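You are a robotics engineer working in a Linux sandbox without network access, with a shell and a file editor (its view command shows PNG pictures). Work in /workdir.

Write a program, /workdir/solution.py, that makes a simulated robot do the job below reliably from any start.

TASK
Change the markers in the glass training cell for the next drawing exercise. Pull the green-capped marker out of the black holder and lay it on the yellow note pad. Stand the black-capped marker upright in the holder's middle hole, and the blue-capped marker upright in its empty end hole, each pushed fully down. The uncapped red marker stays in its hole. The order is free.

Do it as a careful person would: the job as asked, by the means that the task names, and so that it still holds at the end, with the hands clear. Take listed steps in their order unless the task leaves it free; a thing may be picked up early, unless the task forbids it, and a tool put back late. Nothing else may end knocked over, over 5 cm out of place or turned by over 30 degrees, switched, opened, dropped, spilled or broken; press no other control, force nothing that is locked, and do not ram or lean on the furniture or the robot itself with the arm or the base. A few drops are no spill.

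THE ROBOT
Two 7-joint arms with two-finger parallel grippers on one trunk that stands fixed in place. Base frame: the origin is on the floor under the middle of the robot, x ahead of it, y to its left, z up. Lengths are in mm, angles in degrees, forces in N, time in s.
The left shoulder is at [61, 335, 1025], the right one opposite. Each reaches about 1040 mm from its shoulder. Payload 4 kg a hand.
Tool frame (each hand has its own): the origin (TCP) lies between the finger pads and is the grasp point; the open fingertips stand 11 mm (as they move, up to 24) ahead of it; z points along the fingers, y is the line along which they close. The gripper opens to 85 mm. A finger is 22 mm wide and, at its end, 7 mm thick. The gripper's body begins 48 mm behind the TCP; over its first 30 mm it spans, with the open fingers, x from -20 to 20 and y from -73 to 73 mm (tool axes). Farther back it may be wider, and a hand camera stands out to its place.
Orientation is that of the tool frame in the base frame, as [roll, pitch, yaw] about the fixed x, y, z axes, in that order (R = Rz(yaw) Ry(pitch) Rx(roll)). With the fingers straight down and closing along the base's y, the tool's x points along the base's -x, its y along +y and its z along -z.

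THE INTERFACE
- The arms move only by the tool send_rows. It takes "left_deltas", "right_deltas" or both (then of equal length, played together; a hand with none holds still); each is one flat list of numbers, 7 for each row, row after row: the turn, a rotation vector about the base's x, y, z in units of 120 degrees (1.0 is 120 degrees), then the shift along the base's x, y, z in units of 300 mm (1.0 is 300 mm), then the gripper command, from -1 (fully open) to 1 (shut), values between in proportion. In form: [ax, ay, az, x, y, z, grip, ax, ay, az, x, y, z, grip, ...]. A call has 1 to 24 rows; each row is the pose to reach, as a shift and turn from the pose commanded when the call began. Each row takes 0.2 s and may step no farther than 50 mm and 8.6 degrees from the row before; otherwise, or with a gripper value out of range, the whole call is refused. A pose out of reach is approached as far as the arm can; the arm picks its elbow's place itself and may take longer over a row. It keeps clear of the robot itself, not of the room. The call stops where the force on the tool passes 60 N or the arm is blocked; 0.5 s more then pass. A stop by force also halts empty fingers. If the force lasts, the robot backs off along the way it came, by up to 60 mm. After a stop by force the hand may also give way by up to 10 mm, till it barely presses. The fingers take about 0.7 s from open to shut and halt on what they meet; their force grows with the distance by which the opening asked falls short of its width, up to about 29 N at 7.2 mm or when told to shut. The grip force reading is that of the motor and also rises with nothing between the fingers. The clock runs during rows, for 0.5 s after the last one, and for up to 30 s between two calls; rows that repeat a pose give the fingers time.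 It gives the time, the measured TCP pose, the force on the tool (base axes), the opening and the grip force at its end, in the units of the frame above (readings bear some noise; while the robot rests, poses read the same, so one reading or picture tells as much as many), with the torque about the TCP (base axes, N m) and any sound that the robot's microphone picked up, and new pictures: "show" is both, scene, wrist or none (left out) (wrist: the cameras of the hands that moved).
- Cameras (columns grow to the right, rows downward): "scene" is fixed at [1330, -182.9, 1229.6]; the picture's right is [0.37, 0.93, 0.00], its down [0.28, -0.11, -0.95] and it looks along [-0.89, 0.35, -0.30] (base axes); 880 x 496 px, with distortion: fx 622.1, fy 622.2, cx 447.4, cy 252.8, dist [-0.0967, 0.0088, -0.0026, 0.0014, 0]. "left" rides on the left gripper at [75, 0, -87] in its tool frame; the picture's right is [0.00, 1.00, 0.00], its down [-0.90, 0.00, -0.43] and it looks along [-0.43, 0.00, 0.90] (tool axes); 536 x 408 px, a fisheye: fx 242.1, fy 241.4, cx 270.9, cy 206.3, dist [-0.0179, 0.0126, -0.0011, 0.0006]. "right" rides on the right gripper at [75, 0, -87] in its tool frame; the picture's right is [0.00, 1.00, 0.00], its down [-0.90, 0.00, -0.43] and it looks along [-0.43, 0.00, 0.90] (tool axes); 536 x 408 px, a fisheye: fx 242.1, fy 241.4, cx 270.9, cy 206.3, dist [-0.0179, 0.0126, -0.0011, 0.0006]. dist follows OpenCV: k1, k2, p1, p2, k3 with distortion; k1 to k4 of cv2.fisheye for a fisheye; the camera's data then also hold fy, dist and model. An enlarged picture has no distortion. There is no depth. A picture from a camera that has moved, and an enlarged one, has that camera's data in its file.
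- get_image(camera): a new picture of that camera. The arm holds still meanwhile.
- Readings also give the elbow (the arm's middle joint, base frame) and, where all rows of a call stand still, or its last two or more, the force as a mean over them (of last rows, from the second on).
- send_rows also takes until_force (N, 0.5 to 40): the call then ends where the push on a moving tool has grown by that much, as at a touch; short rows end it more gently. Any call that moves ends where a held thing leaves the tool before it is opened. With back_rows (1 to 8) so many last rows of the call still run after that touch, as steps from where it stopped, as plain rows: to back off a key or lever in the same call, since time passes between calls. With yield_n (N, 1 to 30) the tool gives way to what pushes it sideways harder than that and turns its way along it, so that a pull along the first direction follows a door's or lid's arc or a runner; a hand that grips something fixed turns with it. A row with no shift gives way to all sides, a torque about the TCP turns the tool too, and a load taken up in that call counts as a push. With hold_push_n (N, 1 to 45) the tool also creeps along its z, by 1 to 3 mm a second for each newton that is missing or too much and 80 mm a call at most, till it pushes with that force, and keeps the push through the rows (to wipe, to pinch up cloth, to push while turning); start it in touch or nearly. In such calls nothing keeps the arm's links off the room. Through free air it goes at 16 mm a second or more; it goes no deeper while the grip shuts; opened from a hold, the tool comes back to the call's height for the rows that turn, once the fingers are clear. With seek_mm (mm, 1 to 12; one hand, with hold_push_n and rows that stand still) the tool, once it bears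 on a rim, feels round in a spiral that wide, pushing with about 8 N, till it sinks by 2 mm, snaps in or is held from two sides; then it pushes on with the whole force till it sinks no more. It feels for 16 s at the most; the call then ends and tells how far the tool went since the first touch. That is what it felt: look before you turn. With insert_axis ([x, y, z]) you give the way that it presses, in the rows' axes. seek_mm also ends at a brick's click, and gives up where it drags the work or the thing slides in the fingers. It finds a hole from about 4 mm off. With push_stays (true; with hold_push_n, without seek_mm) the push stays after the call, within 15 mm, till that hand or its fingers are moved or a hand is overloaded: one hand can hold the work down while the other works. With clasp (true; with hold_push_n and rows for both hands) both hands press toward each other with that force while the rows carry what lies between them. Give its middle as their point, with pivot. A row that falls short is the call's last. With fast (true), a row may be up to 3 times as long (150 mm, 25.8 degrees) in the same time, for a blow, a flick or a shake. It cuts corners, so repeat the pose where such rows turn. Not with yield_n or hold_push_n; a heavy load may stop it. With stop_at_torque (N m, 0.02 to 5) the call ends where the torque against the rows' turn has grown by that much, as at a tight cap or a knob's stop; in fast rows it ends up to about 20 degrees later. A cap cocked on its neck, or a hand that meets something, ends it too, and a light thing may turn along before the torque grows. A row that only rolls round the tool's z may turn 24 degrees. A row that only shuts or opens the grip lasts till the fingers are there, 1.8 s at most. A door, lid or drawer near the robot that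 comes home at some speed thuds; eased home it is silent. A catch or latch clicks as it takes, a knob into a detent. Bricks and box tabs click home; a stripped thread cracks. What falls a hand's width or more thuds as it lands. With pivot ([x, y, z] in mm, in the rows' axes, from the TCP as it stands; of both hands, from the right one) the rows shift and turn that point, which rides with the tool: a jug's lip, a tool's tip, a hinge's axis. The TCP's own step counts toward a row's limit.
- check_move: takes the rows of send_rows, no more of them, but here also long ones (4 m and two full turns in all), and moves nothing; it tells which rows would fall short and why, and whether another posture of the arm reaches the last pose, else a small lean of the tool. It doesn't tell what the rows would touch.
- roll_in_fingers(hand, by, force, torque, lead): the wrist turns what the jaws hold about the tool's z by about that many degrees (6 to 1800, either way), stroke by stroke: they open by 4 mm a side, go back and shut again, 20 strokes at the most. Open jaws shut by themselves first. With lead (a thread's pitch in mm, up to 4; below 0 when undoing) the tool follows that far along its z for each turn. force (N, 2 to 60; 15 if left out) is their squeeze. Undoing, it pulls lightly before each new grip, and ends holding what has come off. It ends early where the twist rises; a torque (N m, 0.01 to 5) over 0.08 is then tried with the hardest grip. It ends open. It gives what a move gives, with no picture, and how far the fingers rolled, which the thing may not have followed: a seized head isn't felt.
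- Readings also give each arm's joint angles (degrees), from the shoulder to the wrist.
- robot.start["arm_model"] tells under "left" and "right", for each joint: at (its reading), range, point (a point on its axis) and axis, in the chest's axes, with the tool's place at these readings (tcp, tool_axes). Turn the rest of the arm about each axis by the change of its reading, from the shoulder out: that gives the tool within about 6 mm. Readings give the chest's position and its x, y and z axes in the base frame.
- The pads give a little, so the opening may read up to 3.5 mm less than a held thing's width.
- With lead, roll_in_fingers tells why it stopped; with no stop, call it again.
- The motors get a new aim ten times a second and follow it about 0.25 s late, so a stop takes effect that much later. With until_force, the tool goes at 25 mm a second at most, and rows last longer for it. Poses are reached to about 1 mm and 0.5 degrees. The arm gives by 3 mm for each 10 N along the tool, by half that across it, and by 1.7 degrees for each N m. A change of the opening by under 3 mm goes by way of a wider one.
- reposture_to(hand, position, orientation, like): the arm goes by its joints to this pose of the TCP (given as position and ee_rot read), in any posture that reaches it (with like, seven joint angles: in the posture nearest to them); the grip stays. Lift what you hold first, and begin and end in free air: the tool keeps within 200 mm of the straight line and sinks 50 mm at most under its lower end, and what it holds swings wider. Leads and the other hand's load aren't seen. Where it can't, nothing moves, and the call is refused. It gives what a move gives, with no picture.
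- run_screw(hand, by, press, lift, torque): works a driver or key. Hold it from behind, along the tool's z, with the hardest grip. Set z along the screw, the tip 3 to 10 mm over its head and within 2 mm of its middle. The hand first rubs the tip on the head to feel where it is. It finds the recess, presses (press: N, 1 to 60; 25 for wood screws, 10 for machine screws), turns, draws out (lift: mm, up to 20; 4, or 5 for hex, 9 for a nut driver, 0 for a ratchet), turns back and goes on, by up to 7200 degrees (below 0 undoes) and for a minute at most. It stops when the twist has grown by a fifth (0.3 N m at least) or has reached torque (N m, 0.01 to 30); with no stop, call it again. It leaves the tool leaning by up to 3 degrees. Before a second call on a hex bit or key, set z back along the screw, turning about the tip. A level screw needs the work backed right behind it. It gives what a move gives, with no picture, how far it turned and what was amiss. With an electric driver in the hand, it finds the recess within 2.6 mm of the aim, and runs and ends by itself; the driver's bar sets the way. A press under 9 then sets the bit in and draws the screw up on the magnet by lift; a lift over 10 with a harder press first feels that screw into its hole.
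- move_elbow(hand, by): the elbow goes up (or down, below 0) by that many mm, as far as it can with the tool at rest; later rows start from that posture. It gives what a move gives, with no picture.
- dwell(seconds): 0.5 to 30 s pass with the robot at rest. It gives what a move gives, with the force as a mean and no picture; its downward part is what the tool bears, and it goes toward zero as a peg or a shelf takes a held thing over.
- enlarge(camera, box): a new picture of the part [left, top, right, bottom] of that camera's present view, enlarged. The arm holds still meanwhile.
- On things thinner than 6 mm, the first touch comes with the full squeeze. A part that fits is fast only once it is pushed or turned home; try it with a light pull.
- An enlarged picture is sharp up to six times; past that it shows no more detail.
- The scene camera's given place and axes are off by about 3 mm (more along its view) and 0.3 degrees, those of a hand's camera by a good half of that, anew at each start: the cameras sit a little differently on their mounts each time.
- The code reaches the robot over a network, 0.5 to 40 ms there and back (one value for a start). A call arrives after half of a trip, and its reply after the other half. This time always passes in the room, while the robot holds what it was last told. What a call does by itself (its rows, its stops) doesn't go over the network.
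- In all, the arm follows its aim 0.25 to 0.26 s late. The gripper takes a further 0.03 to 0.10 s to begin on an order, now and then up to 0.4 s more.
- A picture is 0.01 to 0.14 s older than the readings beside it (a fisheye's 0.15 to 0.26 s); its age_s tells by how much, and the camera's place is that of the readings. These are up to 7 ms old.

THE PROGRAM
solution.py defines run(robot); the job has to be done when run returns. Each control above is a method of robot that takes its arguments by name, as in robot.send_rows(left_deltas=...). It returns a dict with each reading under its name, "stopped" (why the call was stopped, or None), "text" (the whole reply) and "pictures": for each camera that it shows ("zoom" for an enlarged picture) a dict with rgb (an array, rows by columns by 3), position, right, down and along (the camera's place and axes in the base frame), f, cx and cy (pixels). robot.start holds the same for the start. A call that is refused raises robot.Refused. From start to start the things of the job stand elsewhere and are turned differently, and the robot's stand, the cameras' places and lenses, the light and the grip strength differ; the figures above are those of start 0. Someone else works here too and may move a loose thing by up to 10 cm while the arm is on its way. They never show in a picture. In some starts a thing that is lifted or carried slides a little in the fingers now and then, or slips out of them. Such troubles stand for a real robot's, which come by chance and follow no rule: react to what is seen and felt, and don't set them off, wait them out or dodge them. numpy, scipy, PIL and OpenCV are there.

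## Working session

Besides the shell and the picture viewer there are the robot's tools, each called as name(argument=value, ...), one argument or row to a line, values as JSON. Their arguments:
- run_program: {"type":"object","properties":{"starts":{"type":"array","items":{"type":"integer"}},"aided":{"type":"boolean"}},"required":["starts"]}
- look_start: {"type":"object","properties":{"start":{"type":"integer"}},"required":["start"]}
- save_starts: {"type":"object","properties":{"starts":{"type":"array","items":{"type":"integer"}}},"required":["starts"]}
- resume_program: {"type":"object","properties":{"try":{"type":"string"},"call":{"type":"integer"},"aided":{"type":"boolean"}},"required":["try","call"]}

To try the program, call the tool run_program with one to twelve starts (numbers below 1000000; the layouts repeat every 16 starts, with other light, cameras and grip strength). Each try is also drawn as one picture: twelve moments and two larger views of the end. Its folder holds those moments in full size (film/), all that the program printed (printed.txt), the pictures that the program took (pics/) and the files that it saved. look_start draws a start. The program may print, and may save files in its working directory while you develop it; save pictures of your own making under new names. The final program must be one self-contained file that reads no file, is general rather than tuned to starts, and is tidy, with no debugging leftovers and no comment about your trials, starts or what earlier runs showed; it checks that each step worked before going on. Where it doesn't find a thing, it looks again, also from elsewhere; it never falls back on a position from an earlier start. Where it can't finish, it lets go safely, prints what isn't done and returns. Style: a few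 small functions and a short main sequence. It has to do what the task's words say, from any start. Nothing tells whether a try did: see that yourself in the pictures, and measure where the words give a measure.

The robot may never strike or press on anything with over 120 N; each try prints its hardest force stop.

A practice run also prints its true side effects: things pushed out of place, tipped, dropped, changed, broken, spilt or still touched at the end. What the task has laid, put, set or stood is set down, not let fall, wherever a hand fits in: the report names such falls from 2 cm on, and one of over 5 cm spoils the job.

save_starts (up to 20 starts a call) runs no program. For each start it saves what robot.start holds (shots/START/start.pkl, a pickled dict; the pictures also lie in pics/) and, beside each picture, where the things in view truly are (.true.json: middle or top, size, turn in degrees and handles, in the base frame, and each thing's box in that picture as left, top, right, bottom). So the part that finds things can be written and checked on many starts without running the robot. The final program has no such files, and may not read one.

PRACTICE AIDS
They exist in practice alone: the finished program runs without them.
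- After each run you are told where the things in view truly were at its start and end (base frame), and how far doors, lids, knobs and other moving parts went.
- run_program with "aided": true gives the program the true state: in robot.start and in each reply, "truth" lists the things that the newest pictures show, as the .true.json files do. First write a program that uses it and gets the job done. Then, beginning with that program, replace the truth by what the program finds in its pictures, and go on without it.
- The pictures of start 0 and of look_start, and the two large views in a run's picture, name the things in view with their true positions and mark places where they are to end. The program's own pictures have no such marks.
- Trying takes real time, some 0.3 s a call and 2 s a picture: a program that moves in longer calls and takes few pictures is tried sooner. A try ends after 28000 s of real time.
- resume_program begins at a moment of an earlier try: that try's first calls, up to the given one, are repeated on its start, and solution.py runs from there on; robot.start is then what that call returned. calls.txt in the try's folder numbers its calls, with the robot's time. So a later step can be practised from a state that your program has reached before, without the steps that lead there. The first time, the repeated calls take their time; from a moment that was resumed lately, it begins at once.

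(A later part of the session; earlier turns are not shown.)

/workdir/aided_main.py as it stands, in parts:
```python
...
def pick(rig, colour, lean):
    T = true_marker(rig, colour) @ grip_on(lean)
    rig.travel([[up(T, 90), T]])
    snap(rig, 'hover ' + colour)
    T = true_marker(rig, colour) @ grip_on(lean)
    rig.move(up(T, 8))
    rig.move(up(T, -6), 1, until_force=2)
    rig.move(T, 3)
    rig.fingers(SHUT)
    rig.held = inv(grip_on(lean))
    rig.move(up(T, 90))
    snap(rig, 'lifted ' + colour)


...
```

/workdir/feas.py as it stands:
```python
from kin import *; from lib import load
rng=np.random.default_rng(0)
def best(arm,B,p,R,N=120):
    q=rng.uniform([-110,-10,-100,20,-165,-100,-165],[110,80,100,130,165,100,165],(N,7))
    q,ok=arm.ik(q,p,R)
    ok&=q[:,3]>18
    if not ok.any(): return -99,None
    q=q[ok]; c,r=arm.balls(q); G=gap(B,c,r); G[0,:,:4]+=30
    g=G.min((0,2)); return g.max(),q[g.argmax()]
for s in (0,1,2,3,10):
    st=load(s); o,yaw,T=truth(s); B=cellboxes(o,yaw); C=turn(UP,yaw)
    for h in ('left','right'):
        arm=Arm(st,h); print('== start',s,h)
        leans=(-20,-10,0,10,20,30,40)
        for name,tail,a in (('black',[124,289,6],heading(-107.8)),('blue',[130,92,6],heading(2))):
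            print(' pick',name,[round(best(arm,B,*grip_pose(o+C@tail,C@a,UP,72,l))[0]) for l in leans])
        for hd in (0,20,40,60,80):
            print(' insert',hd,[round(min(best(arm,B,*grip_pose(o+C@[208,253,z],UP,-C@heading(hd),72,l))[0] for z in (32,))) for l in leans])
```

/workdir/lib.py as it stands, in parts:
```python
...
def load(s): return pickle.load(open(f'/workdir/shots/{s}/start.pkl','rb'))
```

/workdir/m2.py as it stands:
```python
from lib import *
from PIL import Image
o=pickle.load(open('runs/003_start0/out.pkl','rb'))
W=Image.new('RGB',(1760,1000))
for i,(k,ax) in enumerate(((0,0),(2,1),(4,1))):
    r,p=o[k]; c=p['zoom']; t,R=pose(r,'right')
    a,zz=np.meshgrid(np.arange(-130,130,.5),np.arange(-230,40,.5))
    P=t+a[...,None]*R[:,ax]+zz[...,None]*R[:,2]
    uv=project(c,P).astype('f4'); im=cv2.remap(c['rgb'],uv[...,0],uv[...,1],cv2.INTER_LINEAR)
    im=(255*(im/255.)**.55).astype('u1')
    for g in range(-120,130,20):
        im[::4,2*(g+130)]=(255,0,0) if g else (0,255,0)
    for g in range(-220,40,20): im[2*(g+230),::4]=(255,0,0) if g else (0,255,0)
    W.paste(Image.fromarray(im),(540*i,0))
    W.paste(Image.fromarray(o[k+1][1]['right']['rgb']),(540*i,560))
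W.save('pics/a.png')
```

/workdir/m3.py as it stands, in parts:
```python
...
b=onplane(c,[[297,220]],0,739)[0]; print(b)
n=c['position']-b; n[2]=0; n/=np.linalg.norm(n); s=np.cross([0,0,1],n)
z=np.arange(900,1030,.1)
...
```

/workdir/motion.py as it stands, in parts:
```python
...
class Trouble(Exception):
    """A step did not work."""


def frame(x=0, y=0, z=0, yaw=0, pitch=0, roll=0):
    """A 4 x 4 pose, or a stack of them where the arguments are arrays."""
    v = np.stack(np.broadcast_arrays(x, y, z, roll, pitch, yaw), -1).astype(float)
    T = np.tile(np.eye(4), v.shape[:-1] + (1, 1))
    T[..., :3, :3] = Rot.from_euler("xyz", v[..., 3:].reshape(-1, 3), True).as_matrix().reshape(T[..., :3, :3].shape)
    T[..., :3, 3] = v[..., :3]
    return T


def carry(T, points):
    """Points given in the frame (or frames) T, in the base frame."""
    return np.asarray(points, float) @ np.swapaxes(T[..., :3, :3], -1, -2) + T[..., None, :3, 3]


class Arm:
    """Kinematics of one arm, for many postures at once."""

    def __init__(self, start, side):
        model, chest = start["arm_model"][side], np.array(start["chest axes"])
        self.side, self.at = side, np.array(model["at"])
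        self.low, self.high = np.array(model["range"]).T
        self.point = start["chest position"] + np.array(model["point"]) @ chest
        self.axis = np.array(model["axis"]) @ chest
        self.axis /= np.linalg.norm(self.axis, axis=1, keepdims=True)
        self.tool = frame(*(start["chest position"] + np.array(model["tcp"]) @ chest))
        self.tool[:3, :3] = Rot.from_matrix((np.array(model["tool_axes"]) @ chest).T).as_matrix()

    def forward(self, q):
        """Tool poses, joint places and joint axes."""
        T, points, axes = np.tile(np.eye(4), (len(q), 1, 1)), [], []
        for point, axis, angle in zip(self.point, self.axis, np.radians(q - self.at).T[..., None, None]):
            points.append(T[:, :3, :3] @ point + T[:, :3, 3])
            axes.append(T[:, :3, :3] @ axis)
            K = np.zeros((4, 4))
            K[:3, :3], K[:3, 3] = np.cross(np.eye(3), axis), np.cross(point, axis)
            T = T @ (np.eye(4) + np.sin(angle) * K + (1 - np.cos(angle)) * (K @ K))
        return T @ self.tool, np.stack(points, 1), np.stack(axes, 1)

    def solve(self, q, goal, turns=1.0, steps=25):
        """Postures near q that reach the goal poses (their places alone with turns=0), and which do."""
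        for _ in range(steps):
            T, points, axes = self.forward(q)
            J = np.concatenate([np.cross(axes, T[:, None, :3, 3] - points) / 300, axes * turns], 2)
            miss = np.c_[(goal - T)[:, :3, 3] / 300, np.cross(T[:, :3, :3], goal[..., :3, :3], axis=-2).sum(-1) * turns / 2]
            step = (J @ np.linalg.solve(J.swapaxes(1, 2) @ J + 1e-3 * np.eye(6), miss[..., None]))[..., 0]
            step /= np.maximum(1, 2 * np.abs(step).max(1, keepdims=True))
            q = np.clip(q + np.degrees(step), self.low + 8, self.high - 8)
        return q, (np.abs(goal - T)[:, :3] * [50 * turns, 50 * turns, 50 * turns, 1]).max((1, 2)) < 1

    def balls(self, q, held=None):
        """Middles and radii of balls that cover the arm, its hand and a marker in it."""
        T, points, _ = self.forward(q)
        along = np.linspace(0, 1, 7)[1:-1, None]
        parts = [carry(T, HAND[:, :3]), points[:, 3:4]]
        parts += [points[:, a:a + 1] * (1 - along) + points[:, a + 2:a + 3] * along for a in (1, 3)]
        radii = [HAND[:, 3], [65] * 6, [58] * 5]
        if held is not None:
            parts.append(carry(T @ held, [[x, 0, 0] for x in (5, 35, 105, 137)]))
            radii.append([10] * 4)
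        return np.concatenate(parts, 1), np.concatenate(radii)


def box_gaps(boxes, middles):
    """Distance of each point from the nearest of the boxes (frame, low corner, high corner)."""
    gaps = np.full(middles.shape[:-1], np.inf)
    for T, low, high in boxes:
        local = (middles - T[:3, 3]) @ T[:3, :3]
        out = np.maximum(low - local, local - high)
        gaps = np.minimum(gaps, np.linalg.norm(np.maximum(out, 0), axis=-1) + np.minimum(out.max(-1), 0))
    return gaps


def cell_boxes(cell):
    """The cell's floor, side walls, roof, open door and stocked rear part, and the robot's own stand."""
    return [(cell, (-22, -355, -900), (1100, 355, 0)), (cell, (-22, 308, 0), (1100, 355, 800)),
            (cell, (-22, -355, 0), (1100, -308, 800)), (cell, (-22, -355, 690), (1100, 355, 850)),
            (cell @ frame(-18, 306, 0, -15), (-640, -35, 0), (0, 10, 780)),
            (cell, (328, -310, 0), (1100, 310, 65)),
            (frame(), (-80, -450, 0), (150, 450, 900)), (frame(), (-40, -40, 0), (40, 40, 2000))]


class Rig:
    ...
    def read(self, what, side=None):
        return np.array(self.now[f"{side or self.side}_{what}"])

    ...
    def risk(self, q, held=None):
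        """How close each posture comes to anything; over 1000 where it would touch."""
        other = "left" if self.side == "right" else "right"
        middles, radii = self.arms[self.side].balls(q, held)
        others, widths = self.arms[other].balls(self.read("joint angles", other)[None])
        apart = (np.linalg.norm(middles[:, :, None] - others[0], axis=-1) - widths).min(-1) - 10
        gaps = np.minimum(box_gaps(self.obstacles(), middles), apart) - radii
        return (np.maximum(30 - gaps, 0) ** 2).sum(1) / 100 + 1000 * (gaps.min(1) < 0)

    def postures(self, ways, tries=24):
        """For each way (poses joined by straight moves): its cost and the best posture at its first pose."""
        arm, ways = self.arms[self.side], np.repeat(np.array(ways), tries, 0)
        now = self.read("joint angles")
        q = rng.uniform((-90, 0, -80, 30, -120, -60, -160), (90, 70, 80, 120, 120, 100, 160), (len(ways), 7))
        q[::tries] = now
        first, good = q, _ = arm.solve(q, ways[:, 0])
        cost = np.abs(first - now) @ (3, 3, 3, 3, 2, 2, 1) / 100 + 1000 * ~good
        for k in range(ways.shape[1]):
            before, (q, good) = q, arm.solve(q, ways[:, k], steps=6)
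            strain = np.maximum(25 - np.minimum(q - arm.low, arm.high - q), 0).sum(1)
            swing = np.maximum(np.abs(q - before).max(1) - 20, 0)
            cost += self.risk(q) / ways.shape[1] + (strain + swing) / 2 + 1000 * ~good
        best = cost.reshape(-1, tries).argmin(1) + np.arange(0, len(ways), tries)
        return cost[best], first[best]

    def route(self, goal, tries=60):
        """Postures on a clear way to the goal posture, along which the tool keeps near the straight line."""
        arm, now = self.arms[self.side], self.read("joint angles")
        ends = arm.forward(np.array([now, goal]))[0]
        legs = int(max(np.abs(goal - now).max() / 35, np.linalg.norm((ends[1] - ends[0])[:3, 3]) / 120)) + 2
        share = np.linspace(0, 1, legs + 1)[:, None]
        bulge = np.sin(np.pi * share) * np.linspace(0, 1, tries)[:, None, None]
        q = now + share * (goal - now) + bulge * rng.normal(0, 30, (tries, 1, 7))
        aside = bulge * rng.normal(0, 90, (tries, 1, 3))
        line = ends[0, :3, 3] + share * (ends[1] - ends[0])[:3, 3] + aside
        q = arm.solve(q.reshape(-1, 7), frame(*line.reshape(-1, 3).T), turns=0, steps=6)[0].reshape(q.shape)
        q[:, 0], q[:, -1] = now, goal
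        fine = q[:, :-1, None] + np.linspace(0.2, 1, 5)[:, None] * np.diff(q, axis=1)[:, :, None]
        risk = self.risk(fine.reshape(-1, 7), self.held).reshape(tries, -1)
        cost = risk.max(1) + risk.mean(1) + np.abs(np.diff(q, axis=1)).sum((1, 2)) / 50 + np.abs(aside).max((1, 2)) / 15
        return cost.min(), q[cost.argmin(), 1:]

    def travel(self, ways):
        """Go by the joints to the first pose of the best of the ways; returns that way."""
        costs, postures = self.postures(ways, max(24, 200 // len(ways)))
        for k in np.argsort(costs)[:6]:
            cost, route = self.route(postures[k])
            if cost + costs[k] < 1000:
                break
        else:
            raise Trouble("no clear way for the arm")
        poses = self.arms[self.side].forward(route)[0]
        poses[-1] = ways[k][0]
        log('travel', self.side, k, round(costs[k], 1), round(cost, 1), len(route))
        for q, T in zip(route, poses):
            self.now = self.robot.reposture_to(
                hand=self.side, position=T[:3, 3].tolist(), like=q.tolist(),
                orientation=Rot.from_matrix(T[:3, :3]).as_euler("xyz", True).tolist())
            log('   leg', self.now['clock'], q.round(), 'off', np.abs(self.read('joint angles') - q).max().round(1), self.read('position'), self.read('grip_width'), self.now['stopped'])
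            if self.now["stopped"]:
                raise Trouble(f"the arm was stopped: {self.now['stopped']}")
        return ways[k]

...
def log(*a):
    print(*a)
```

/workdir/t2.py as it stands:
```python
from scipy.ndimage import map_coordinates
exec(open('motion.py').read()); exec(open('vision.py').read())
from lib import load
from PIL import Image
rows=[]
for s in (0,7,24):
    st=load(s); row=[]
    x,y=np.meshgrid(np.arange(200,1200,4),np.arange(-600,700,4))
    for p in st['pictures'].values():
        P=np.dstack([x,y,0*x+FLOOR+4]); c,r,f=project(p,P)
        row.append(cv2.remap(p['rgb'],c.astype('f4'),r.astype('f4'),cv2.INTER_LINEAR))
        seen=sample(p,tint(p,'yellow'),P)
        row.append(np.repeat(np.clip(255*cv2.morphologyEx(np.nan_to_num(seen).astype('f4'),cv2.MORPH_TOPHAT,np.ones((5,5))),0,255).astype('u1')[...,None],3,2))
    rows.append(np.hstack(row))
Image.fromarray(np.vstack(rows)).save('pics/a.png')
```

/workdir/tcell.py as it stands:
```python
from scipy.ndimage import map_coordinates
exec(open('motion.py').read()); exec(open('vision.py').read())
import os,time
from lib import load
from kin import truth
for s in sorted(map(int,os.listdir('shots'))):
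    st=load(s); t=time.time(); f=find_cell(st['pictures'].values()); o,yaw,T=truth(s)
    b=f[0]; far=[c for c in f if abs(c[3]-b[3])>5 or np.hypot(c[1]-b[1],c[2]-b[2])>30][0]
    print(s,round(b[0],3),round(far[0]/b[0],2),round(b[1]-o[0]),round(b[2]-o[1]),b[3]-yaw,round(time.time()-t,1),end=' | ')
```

View /workdir/pics/a.png

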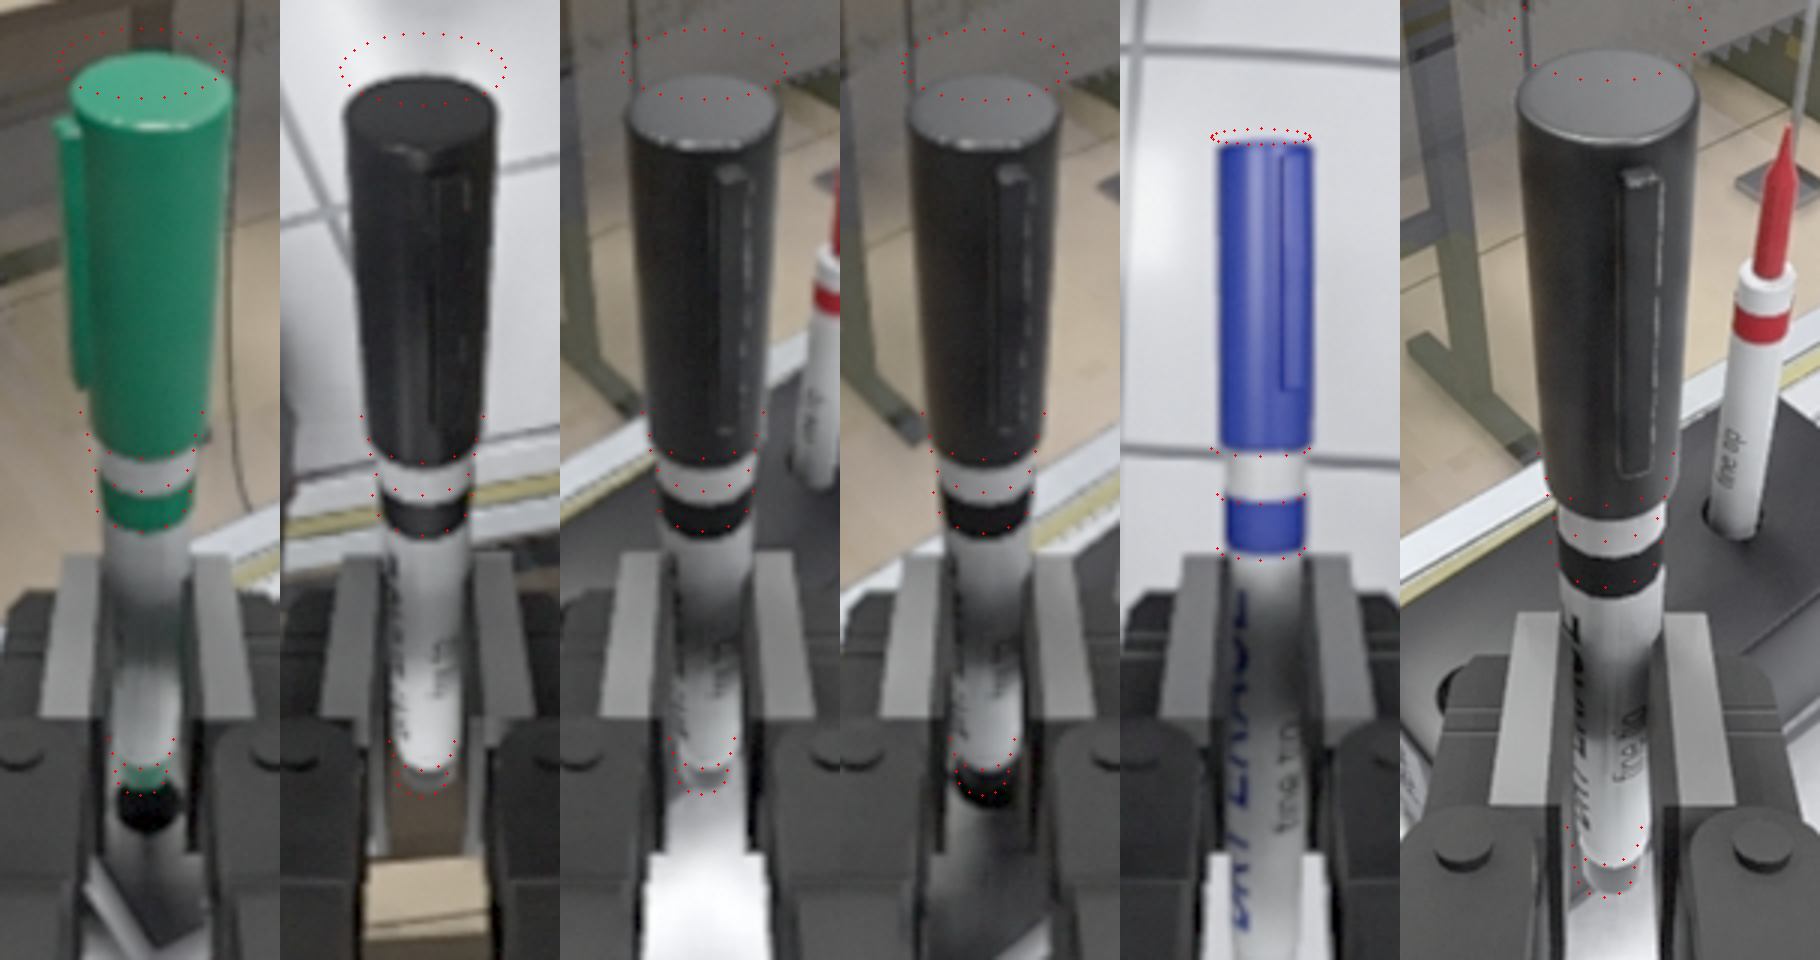

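```bash
mkdir -p /workdir/src /workdir/old && cd /workdir && mv m1.py m2.py m3.py t2.py feas.py tcell.py old/ 2>/dev/null; cat > src/a_motion.py <<'EOF'
"""Changes the markers in the glass training cell, guided by the hand camera and the wrist's force sensor."""
import cv2
import numpy as np
from scipy.ndimage import map_coordinates
from scipy.spatial.transform import Rotation as Rot

FLOOR = 845.0                                   # height of the cell's floor
HOLDER = np.array([132.0, 60.0, 62.0])
HOLE_X, HOLE_DEPTH = {"end": -50.0, "middle": -11.5, "red": 27.0}, 30.0
PAD, PAD_TOP = np.array([203.0, 136.0, 0.0]), 7.0
LENGTH, RADIUS, CAP_RADIUS = 140.0, 5.75, 6.2   # a marker's frame has x from its tail to its cap
PLUG, BAND, CAP = 16.0, (87.8, 95.2), 101.4     # where its colours change
GRIP_AT = 72.0
AJAR, SHUT = 0.25, 1.0
JOBS = {"green": "pad", "black": "middle", "blue": "end"}
VIEWS = [(60, 60, 250), (110, 170, 270), (110, -90, 270), (170, 40, 290), (0, 0, 300)]     # in the cell's frame
# Balls [x, y, z, radius] that cover a hand, in its tool frame.
HAND = np.array([[0, 19, 8, 12], [0, -19, 8, 12], [0, 30, -25, 17], [0, -30, -25, 17], [0, 48, -60, 22],
                 [0, -48, -60, 22], [0, 0, -72, 30], [0, 0, -115, 42], [-44, 0, -100, 26], [83, 0, -98, 25],
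                 [62, 25, -150, 30], [62, -25, -150, 30], [0, 0, -165, 42], [0, 0, -210, 42],
                 [0, 0, -260, 48], [0, 0, -310, 58]], float)
TOUCH = 1000.0                                  # the cost of a pose that collides or is out of reach
rng = np.random.default_rng(1)
inv = np.linalg.inv


class Trouble(Exception):
    """A step did not work."""


# ---------------------------------------------------------------- moving

def frame(x=0, y=0, z=0, yaw=0, pitch=0, roll=0):
    """A 4 x 4 pose, or a stack of them where the arguments are arrays."""
    v = np.stack(np.broadcast_arrays(x, y, z, roll, pitch, yaw), -1).astype(float)
    T = np.tile(np.eye(4), v.shape[:-1] + (1, 1))
    T[..., :3, :3] = Rot.from_euler("xyz", v[..., 3:].reshape(-1, 3), True).as_matrix().reshape(T[..., :3, :3].shape)
    T[..., :3, 3] = v[..., :3]
    return T


def up(T, mm):
    return frame(z=mm) @ T


def carry(T, points):
    """Points given in the frame (or frames) T, in the base frame."""
    return np.asarray(points, float) @ np.swapaxes(T[..., :3, :3], -1, -2) + T[..., None, :3, 3]


def box_gaps(boxes, points):
    """Distance of each point from the nearest of the boxes (frame, low corner, high corner)."""
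    gaps = np.full(points.shape[:-1], np.inf)
    for T, low, high in boxes:
        local = (points - T[:3, 3]) @ T[:3, :3]
        out = np.maximum(low - local, local - high)
        gaps = np.minimum(gaps, np.linalg.norm(np.maximum(out, 0), axis=-1) + np.minimum(out.max(-1), 0))
    return gaps


def thing_boxes(seen):
    corners = {"holder": (HOLDER * (-0.5, -0.5, 0), HOLDER * (0.5, 0.5, 1)), "pad": (-PAD / 2 - (0, 0, 6), PAD / 2)}
    return [(T, *corners.get(name, ((0, -4.5, -4.5), (LENGTH, 4.5, 4.5)))) for name, T in seen.items()]


def cell_boxes(cell):
    """The cell's floor, side walls, roof, open door and stocked rear part, and the robot's own stand."""
    return [(cell, (-22, -355, -900), (1100, 355, 0)), (cell, (-22, 308, 0), (1100, 355, 800)),
            (cell, (-22, -355, 0), (1100, -308, 800)), (cell, (-22, -355, 690), (1100, 355, 850)),
            (cell @ frame(-23, 308, 0, -15), (-640, -42, 0), (0, 10, 780)),
            (cell, (328, -310, 0), (1100, 310, 65)),
            (frame(), (-80, -450, 0), (150, 450, 900)), (frame(), (-40, -40, 0), (40, 40, 2000))]


class Arm:
    """Kinematics of one arm, for many postures at once."""

    def __init__(self, start, side):
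        model, chest = start["arm_model"][side], np.array(start["chest axes"])
        self.at, (self.low, self.high) = np.array(model["at"]), np.array(model["range"]).T
        self.point = start["chest position"] + np.array(model["point"]) @ chest
        self.axis = np.array(model["axis"]) @ chest
        self.axis /= np.linalg.norm(self.axis, axis=1, keepdims=True)
        self.tool = frame(*(start["chest position"] + np.array(model["tcp"]) @ chest))
        self.tool[:3, :3] = Rot.from_matrix((np.array(model["tool_axes"]) @ chest).T).as_matrix()

    def forward(self, q):
        """Tool poses, joint places and joint axes."""
        T, points, axes = np.tile(np.eye(4), (len(q), 1, 1)), [], []
        for point, axis, angle in zip(self.point, self.axis, np.radians(q - self.at).T[..., None, None]):
            points.append(T[:, :3, :3] @ point + T[:, :3, 3])
            axes.append(T[:, :3, :3] @ axis)
            K = np.zeros((4, 4))
            K[:3, :3], K[:3, 3] = np.cross(np.eye(3), axis), np.cross(point, axis)
            T = T @ (np.eye(4) + np.sin(angle) * K + (1 - np.cos(angle)) * (K @ K))
        return T @ self.tool, np.stack(points, 1), np.stack(axes, 1)

    def solve(self, q, goal, turns=1.0, steps=25):
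        """Postures near q that reach the goal poses (their places alone with turns=0), and which do."""
        for _ in range(steps):
            T, points, axes = self.forward(q)
            J = np.concatenate([np.cross(axes, T[:, None, :3, 3] - points) / 300, axes * turns], 2)
            twist = np.cross(T[:, :3, :3], goal[..., :3, :3], axis=-2).sum(-1) * turns / 2
            miss = np.c_[(goal - T)[:, :3, 3] / 300, twist]
            step = (J @ np.linalg.solve(J.swapaxes(1, 2) @ J + 1e-3 * np.eye(6), miss[..., None]))[..., 0]
            step /= np.maximum(1, 2 * np.abs(step).max(1, keepdims=True))
            q = np.clip(q + np.degrees(step), self.low + 8, self.high - 8)
        return q, (np.abs(goal - T)[:, :3] * [50 * turns, 50 * turns, 50 * turns, 1]).max((1, 2)) < 1

    def balls(self, q, held=None):
        """Middles and radii of balls that cover the arm, its hand and a marker in it."""
        T, points, _ = self.forward(q)
        along = np.linspace(0, 1, 7)[1:-1, None]
        parts = [carry(T, HAND[:, :3]), points[:, 3:4]]
        parts += [points[:, a:a + 1] * (1 - along) + points[:, a + 2:a + 3] * along for a in (1, 3)]
        radii = [HAND[:, 3], [65] * 6, [58] * 5]
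        if held is not None:
            parts.append(carry(T @ held, [[x, 0, 0] for x in (5, 35, 105, 135)]))
            radii.append([10] * 4)
        return np.concatenate(parts, 1), np.concatenate(radii)


class Rig:
    """The robot, with what it has seen (frames by name) and the frame of the marker in its working hand."""

    def __init__(self, robot, cell):
        self.robot, self.now, self.cell = robot, robot.start, cell
        self.arms = {side: Arm(robot.start, side) for side in ("left", "right")}
        self.seen, self.held, self.grip = {}, None, AJAR
        self.use("left")

    def use(self, side):
        self.side = side
        self.aim = self.pose()

    def read(self, what, side=None):
        return np.array(self.now[f"{side or self.side}_{what}"])

    def pose(self):
        return frame(*self.read("position"), *self.read("ee_rot")[::-1])

    def holds(self):
        return self.grip == SHUT and 7 < self.read("grip_width") < 15

    def risk(self, q, held=None):
        """How close each posture comes to anything."""
        other = "left" if self.side == "right" else "right"
        middles, radii = self.arms[self.side].balls(q, held)
        others, widths = self.arms[other].balls(self.read("joint angles", other)[None])
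        apart = (np.linalg.norm(middles[:, :, None] - others[0], axis=-1) - widths).min(-1) - 10
        gaps = np.minimum(box_gaps(cell_boxes(self.cell) + thing_boxes(self.seen), middles), apart) - radii
        return (np.maximum(30 - gaps, 0) ** 2).sum(1) / 100 + TOUCH * (gaps.min(1) < 0)

    def postures(self, ways, tries=24):
        """For each way (poses joined by straight moves): its cost and the best posture at its first pose."""
        arm, ways = self.arms[self.side], np.repeat(np.array(ways), tries, 0)
        now = self.read("joint angles")
        q = rng.uniform((-90, 0, -80, 30, -120, -60, -160), (90, 70, 80, 120, 120, 100, 160), (len(ways), 7))
        q[::tries] = now
        first, good = q, _ = arm.solve(q, ways[:, 0])
        cost = np.abs(first - now) @ (3, 3, 3, 3, 2, 2, 1) / 100 + TOUCH * ~good
        for k in range(ways.shape[1]):
            before, (q, good) = q, arm.solve(q, ways[:, k], steps=6)
            strain = np.maximum(25 - np.minimum(q - arm.low, arm.high - q), 0).sum(1)
            swing = np.maximum(np.abs(q - before).max(1) - 25, 0)
            cost += self.risk(q) + (strain + swing) / 2 + TOUCH * ~good
        best = cost.reshape(-1, tries).argmin(1) + np.arange(0, len(ways), tries)
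        return cost[best], first[best]

    def route(self, goal, tries=60):
        """Postures on a clear way to the goal posture, along which the tool keeps near the straight line."""
        arm, now = self.arms[self.side], self.read("joint angles")
        ends = arm.forward(np.array([now, goal]))[0][:, :3, 3]
        legs = int(max(np.abs(goal - now).max() / 35, np.linalg.norm(ends[1] - ends[0]) / 120)) + 2
        share = np.linspace(0, 1, legs + 1)[:, None]
        bulge = np.sin(np.pi * share) * np.linspace(0, 1, tries)[:, None, None]
        q = now + share * (goal - now) + bulge * rng.normal(0, 30, (tries, 1, 7))
        aside = bulge * rng.normal(0, 90, (tries, 1, 3))
        line = ends[0] + share * (ends[1] - ends[0]) + aside
        q = arm.solve(q.reshape(-1, 7), frame(*line.reshape(-1, 3).T), turns=0, steps=6)[0].reshape(q.shape)
        q[:, 0], q[:, -1] = now, goal
        steps = np.diff(q, axis=1)
        fine = q[:, :-1, None] + np.linspace(0.2, 1, 5)[:, None] * steps[:, :, None]
        risk = self.risk(fine.reshape(-1, 7), self.held).reshape(tries, -1)
        cost = risk.max(1) + risk.mean(1) + np.abs(steps).sum((1, 2)) / 50 + np.abs(aside).max((1, 2)) / 15
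        return cost.min(), q[cost.argmin(), 1:]

    def travel(self, ways):
        """Go by the joints to the first pose of the best of the ways; returns that way's number."""
        costs, postures = self.postures(ways, max(24, 200 // len(ways)))
        for k in np.argsort(costs)[:6]:
            cost, route = self.route(postures[k])
            if cost + costs[k] < TOUCH:
                break
        else:
            raise Trouble("no clear way for the arm")
        for q, T in zip(route, [*self.arms[self.side].forward(route[:-1])[0], ways[k][0]]):
            angles = Rot.from_matrix(T[:3, :3]).as_euler("xyz", True).tolist()
            self.note(self.robot.reposture_to(hand=self.side, position=T[:3, 3].tolist(), orientation=angles,
                                              like=q.tolist()), T)
        return k

    def move(self, goal, step=15.0, touch=None):
        """Move straight in rows of about that many mm; with touch (N), only till then, and tell if it came."""
        shift = (goal - self.aim)[:3, 3]
        turn = Rot.from_matrix(goal[:3, :3] @ self.aim[:3, :3].T).as_rotvec(True)
        count = min(24, int(max(np.linalg.norm(shift) / step, np.linalg.norm(turn) / 4)) + 1)
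        rows = [[*(turn * s / 120), *(shift * s / 300), self.grip] for s in np.arange(1, count + 1) / count]
        options = {"until_force": touch} if touch else {}
        self.note(self.robot.send_rows(**{self.side + "_deltas": np.ravel(rows).tolist()}, **options), goal, touch)
        return bool(self.now["stopped"])

    def note(self, reply, goal, may_stop=False):
        """Take in a move's readings and check that it went as it should."""
        self.now = reply
        self.aim = self.pose() if reply["stopped"] else goal
        if self.held is not None and not self.holds():
            raise Trouble("the marker slipped out of the fingers")
        if (reply["stopped"] and not may_stop) or np.linalg.norm((self.aim - self.pose())[:3, 3]) > 8:
            self.aim = self.pose()
            raise Trouble(f"the arm fell short: {reply['stopped']}")

    def fingers(self, grip):
        self.grip, self.held = grip, None
        self.now = self.robot.send_rows(**{self.side + "_deltas": [0, 0, 0, 0, 0, 0, grip] * 4})

    def look(self):
        self.note(self.robot.dwell(seconds=0.5), self.aim)
        return self.robot.get_image(camera=self.side)["pictures"][self.side]
EOF
cat > src/b_vision.py <<'EOF'


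# ---------------------------------------------------------------- seeing

def project(picture, points):
    """Pixel columns and rows of points, and whether the camera's own hand leaves them in view."""
    axes = np.array([picture["right"], picture["down"], picture["along"]])
    x, y, z = np.moveaxis((points - picture["position"]) @ axes.T, -1, 0)
    r, k = np.hypot(x, y) + 1e-6, picture.get("dist", np.zeros(4))
    angle = np.arctan2(r, z)
    if picture.get("model") == "fisheye":
        scale = angle * np.polyval([*k[3::-1], 1], angle ** 2) / r
    else:
        slope = np.tan(np.minimum(angle, 1.2))
        scale = slope * np.polyval([k[1], k[0], 1], slope ** 2) / r
    free = (y < 0.09 * z) | ((np.abs(x) < 0.09 * z) & (y < 0.62 * z))
    return picture["f"] * scale * x + picture["cx"], picture.get("fy", picture["f"]) * scale * y + picture["cy"], free


def tint(picture, colour):
    """A map of the picture that is about 1 on the colour and 0 on white."""
    rgb = picture["rgb"].astype(np.float32)
    least = rgb.min(2)
    r, g, b = np.moveaxis(rgb / rgb[least >= np.percentile(least, 85)].mean(0), 2, 0) + 0.03
    return {"white": np.clip(np.minimum(r, np.minimum(g, b)), 0, 1) ** 2,
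            "black": -np.log(np.maximum(r, np.maximum(g, b))) / 1.5,
            "blue": 1.6 * (b - np.maximum(r, g)) / (b + 0.1),
            "green": 1.6 * np.minimum(g - r, 3 * (g - b)) / (g + 0.1),
            "red": 1.6 * (r - np.maximum(g, b)) / (r + 0.1),
            "yellow": 3 * (g - b - np.abs(r - g)) / (g + 0.1)}[colour]


def sample(picture, plane, points, anywhere=False):
    """The map's values at points of the room; nan where they are out of view."""
    column, row, free = project(picture, points)
    return np.where(free | anywhere, map_coordinates(plane, [row, column], order=1, cval=np.nan), np.nan)


def find_cell(pictures):
    """The cell's frame (middle of its front rail, x inward), from its white floor and the rails' yellow strips."""
    step, corner = 5, np.array([100, -1100])
    x, y = np.meshgrid(np.arange(corner[0], 1400, step), np.arange(corner[1], 1100, step))
    plan = np.dstack([x, y, 0 * x + FLOOR + 4])
    yellow, white = ([np.nan_to_num(sample(p, tint(p, colour), plan, True)) for p in pictures]
                     for colour in ("yellow", "white"))
    strips = np.mean([cv2.morphologyEx(m, cv2.MORPH_TOPHAT, np.ones((4, 4))).clip(0, 0.6) for m in yellow], 0)
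    found = []
    for yaw in np.arange(-75, 76, 1.5):
        outline = carry(frame(yaw=yaw), [[350, 330, 0], [0, 330, 0], [0, -330, 0], [350, -330, 0]])[:, :2]
        outline = [np.int32(16 * (outline / step + 100))]
        rails = cv2.polylines(np.zeros((201, 201), np.uint8), outline, False, 255, 1, cv2.LINE_AA, 4)
        floor = cv2.fillPoly(np.zeros((201, 201), np.uint8), outline, 255, shift=4)
        scores = cv2.filter2D(strips, -1, rails / rails.sum()) * cv2.filter2D(np.mean(white, 0), -1, floor / floor.sum())
        _, score, _, at = cv2.minMaxLoc(scores)
        found.append((score, *(corner + step * np.array(at)), yaw))
    score, x, y, yaw = max(found)
    return frame(x, y, FLOOR, yaw) if score > 0.04 else None


def edges(points, across):
    """Pairs of points just inside and just outside of an outline."""
    points, across = np.broadcast_arrays(np.array(points, float), np.array(across, float))
    return np.stack([points - across, points + across], 1)


def marker_edges(gap, standing=False):
    """The edges of a marker's coloured parts, with z toward the camera."""
    rings = [(CAP, -1, CAP_RADIUS), (BAND[1], 1, RADIUS), (BAND[0], -1, RADIUS)] + [(PLUG, 1, RADIUS)] * (not standing)
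    flanks = [(x, CAP_RADIUS) for x in range(106, 140, 8)] + [(np.mean(BAND), RADIUS)] + [(9, 5)] * (not standing)
    return np.concatenate(
        [edges([[x, r * np.sin(a), r * np.cos(a)] for a in (-0.6, -0.2, 0.2, 0.6)], [gap * way, 0, 0]) for x, way, r in rings]
        + [edges([[x, side * r, 0] for x, r in flanks], [0, side * gap, 0]) for side in (-1, 1)])


def box_edges(size, gap):
    """The upper and lower edges of a box that stands on the origin."""
    outline = [(t, s, 0, s) for t in np.linspace(-0.85, 0.85, 7) for s in (-1, 1)]
    outline += [(s, t, s, 0) for t in np.linspace(-0.75, 0.75, 4) for s in (-1, 1)]
    return np.concatenate([edges([[x * size[0] / 2, y * size[1] / 2, z] for x, y, _, _ in outline],
                                 [[gap * u, gap * v, gap * w] for _, _, u, v in outline])
                           for z, w in ([(0, -1), (size[2], 1)] if size[2] else [(0, 0)])])


def ring_edges(radius, gap):
    around = np.array([[np.cos(a), np.sin(a), 0] for a in np.arange(24) * np.pi / 12])
    return edges(radius * around, gap * around)


def matcher(picture, colour, pairs, either_way=False):
    """A function that tells, up to 1, how well edges of that colour fit the picture at given frames."""
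    plane = tint(picture, colour)

    def match(T):
        seen = sample(picture, plane, carry(T, pairs.reshape(-1, 3)))
        contrast = np.nan_to_num(np.tanh(2 * (seen[:, ::2] - seen[:, 1::2])))
        return (np.abs(contrast) if either_way else contrast).mean(1)
    return match


def fit(match, place, seeds, spread, least):
    """The frame place(*values) that matches best, searched for around the seeds; None if it scores under least."""
    seeds = np.array(seeds, float).reshape(-1, len(spread))
    if not len(seeds):
        return None
    for k in range(14):
        scores = np.concatenate([match(place(*part.T)) for part in np.array_split(seeds, len(seeds) // 4000 + 1)])
        best = seeds[np.argsort(-scores)[:25]]
        seeds = np.r_[best, best[rng.integers(len(best), size=500)] + rng.normal(size=(500, len(spread))) * spread * 0.78 ** k]
    return place(*best[0]) if scores.max() > least else None


def grid(*ranges):
    return np.mgrid[ranges].reshape(len(ranges), -1).T


def seeds_of(picture, colour, cell, height, step):
    """Places in the cell at that height that show the colour, each with every yaw."""
    spots = grid(np.s_[-20:420:step], np.s_[-330:330:step], np.s_[height:height + 1])
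    spots = spots[sample(picture, tint(picture, colour), carry(cell, spots)) > 0.3, :2]
    return np.c_[np.repeat(spots, 60, 0), np.tile(np.arange(0, 360, 6), len(spots))]


def find_holder(picture, cell):
    """The holder's frame: a black box with the red marker standing in it."""
    body = matcher(picture, "black", box_edges(HOLDER, 2))
    red = matcher(picture, "red", np.array([[[HOLE_X["red"], 0, z], [HOLE_X["red"] + x, y, z]] for z in (123, 140, 148)
                                            for x, y in ((10, 0), (-10, 0), (0, 10), (0, -10))]))
    return fit(lambda T: 1.6 * body(T) + 0.3 * red(T), lambda x, y, yaw: cell @ frame(x, y, 0, yaw) @ frame(-HOLE_X["red"]),
               seeds_of(picture, "red", cell, 123, 3), (4, 4, 4), 0.72)


def find_pad(picture, cell):
    return fit(matcher(picture, "yellow", np.r_[box_edges(PAD, 4), box_edges(PAD, 12)]),
               lambda x, y, yaw: cell @ frame(x, y, PAD_TOP, yaw),
               grid(np.s_[0:400:12], np.s_[-280:280:12], np.s_[0:180:10]), (8, 8, 6), 0.36)


def over_pad(pad, points, margin=0.0):
    return (np.abs(carry(inv(pad), points)[..., :2]) < PAD[:2] / 2 - margin).all(-1)


def find_lying(picture, colour, cell, pad):
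    """The frame of the marker of that colour where it lies on the floor or on the pad."""
    def place(x, y, yaw):
        T = cell @ frame(x, y, RADIUS, yaw) @ frame(-120)
        return T if pad is None else up(T, PAD_TOP * over_pad(pad, carry(T, [[GRIP_AT, 0, 0]]))[..., 0])
    return fit(matcher(picture, colour, marker_edges(2.7)), place, seeds_of(picture, colour, cell, RADIUS, 3.5), (3, 3, 3), 0.62)


def find_standing(picture, colour, hole):
    """The frame of the marker of that colour if it stands in the hole."""
    away = np.degrees(np.arctan2(*(hole[:2, 3] - picture["position"][:2])[::-1]))
    return fit(matcher(picture, colour, marker_edges(2.7, True)),
               lambda x, y, z: frame(*hole[:3, 3]) @ frame(x, y, z - HOLE_DEPTH, away, -90),
               grid(np.s_[-8:9:2], np.s_[-8:9:2], np.s_[-4:32:2]), (1, 1, 2), 0.62)


def find_hole(picture, hole):
    """The frame of an empty hole near where it is expected."""
    return fit(matcher(picture, "black", np.r_[ring_edges(7.5, 0.8), ring_edges(7.5, 2.5)]),
               lambda x, y: hole @ frame(x, y), grid(np.s_[-12:13:1.5], np.s_[-12:13:1.5]), (1, 1), 0.62)


def find_held(picture, colour, expected):
    """The frame of the marker in the fingers, where it may have slid or pivoted."""
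    parts = matcher(picture, colour, np.r_[marker_edges(0.8), marker_edges(2)])
    end = matcher(picture, "black", carry(frame(LENGTH, pitch=90), ring_edges(CAP_RADIUS, 0.7)), True)

    def match(T):
        moved = np.linalg.norm(carry(inv(expected) @ T, [[0, 0, 0], [LENGTH, 0, 0]])[..., 2], axis=-1)
        return parts(T) + 0.6 * end(T) - moved / 150
    return fit(match, lambda x, y, z, pitch: expected @ frame(GRIP_AT + x, y, z, 0, pitch) @ frame(-GRIP_AT),
               grid(np.s_[-30:31:1.5], np.s_[0:1], np.s_[-6:7:1.5], np.s_[-20:21:2]), (1.5, 0.7, 1, 1.5), 0.4)
EOF
cat > t4.py <<'EOF'
exec(open('src/a_motion.py').read()); exec(open('src/b_vision.py').read())
import pickle,time
np.set_printoptions(precision=1,suppress=True,linewidth=200)
S=pickle.load(open('runs/005_start0/shots.pkl','rb'))
for i,c in ((2,'green'),(3,'green'),(7,'black'),(8,'black'),(9,'black'),(14,'blue'),(15,'blue')):
    for k in ('pic','zoom'):
        if k in S[i]:
          for off in (frame(),frame(72+9,0,2,0,6)@frame(-72)):
            t=time.time()
            E=S[i]['tool']@S[i]['held']; r=find_held(S[i][k],c,E@off)
            print(i,k,None if r is None else carry(inv(E)@r,[[0,0,0],[140,0,0]]).ravel(),round(time.time()-t,1))
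EOF
python t4.py
```

```text
2 pic [  0.3  -0.6  -0.4 140.3  -0.6   1.6] 0.6
2 pic [  0.4  -0.6  -0.4 140.4  -0.6   1.8] 0.5
3 pic [  0.2  -0.8  -0.4 140.2  -0.8  -0.1] 0.5
3 pic [  0.1  -0.8  -0.4 140.1  -0.8  -0.5] 0.5
7 pic [ -2.1  -0.   -0.8 137.9  -0.   -0.4] 0.5
7 pic [ -2.4  -0.   -0.8 137.6  -0.   -0.8] 0.5
8 pic [ -3.2  -0.4  -0.7 136.8  -0.4  -0.8] 0.5
8 pic [ -3.3  -0.4  -0.7 136.7  -0.4  -1.1] 0.5
8 zoom [ -3.   -0.6  -0.5 137.   -0.6  -0.5] 0.6
8 zoom [ -3.   -0.6  -0.5 137.   -0.6  -0.6] 0.5
9 pic [ -3.5  -0.4  -0.5 136.5  -0.4  -1.4] 0.5
9 pic [ -7.5  -0.5   3.1 132.1  -0.5  -7.5] 0.5
9 zoom None 0.5
9 zoom None 0.5
14 pic [  0.4  -0.8  -0.2 140.4  -0.8  -0.1] 0.5
14 pic [  0.5  -0.8   0.1 140.5  -0.8  -0.5] 0.5
15 pic [  0.5   0.   -0.3 140.5   0.   -0.3] 0.5
15 pic [  0.6   0.    0.2 140.6   0.   -0.8] 0.5
```

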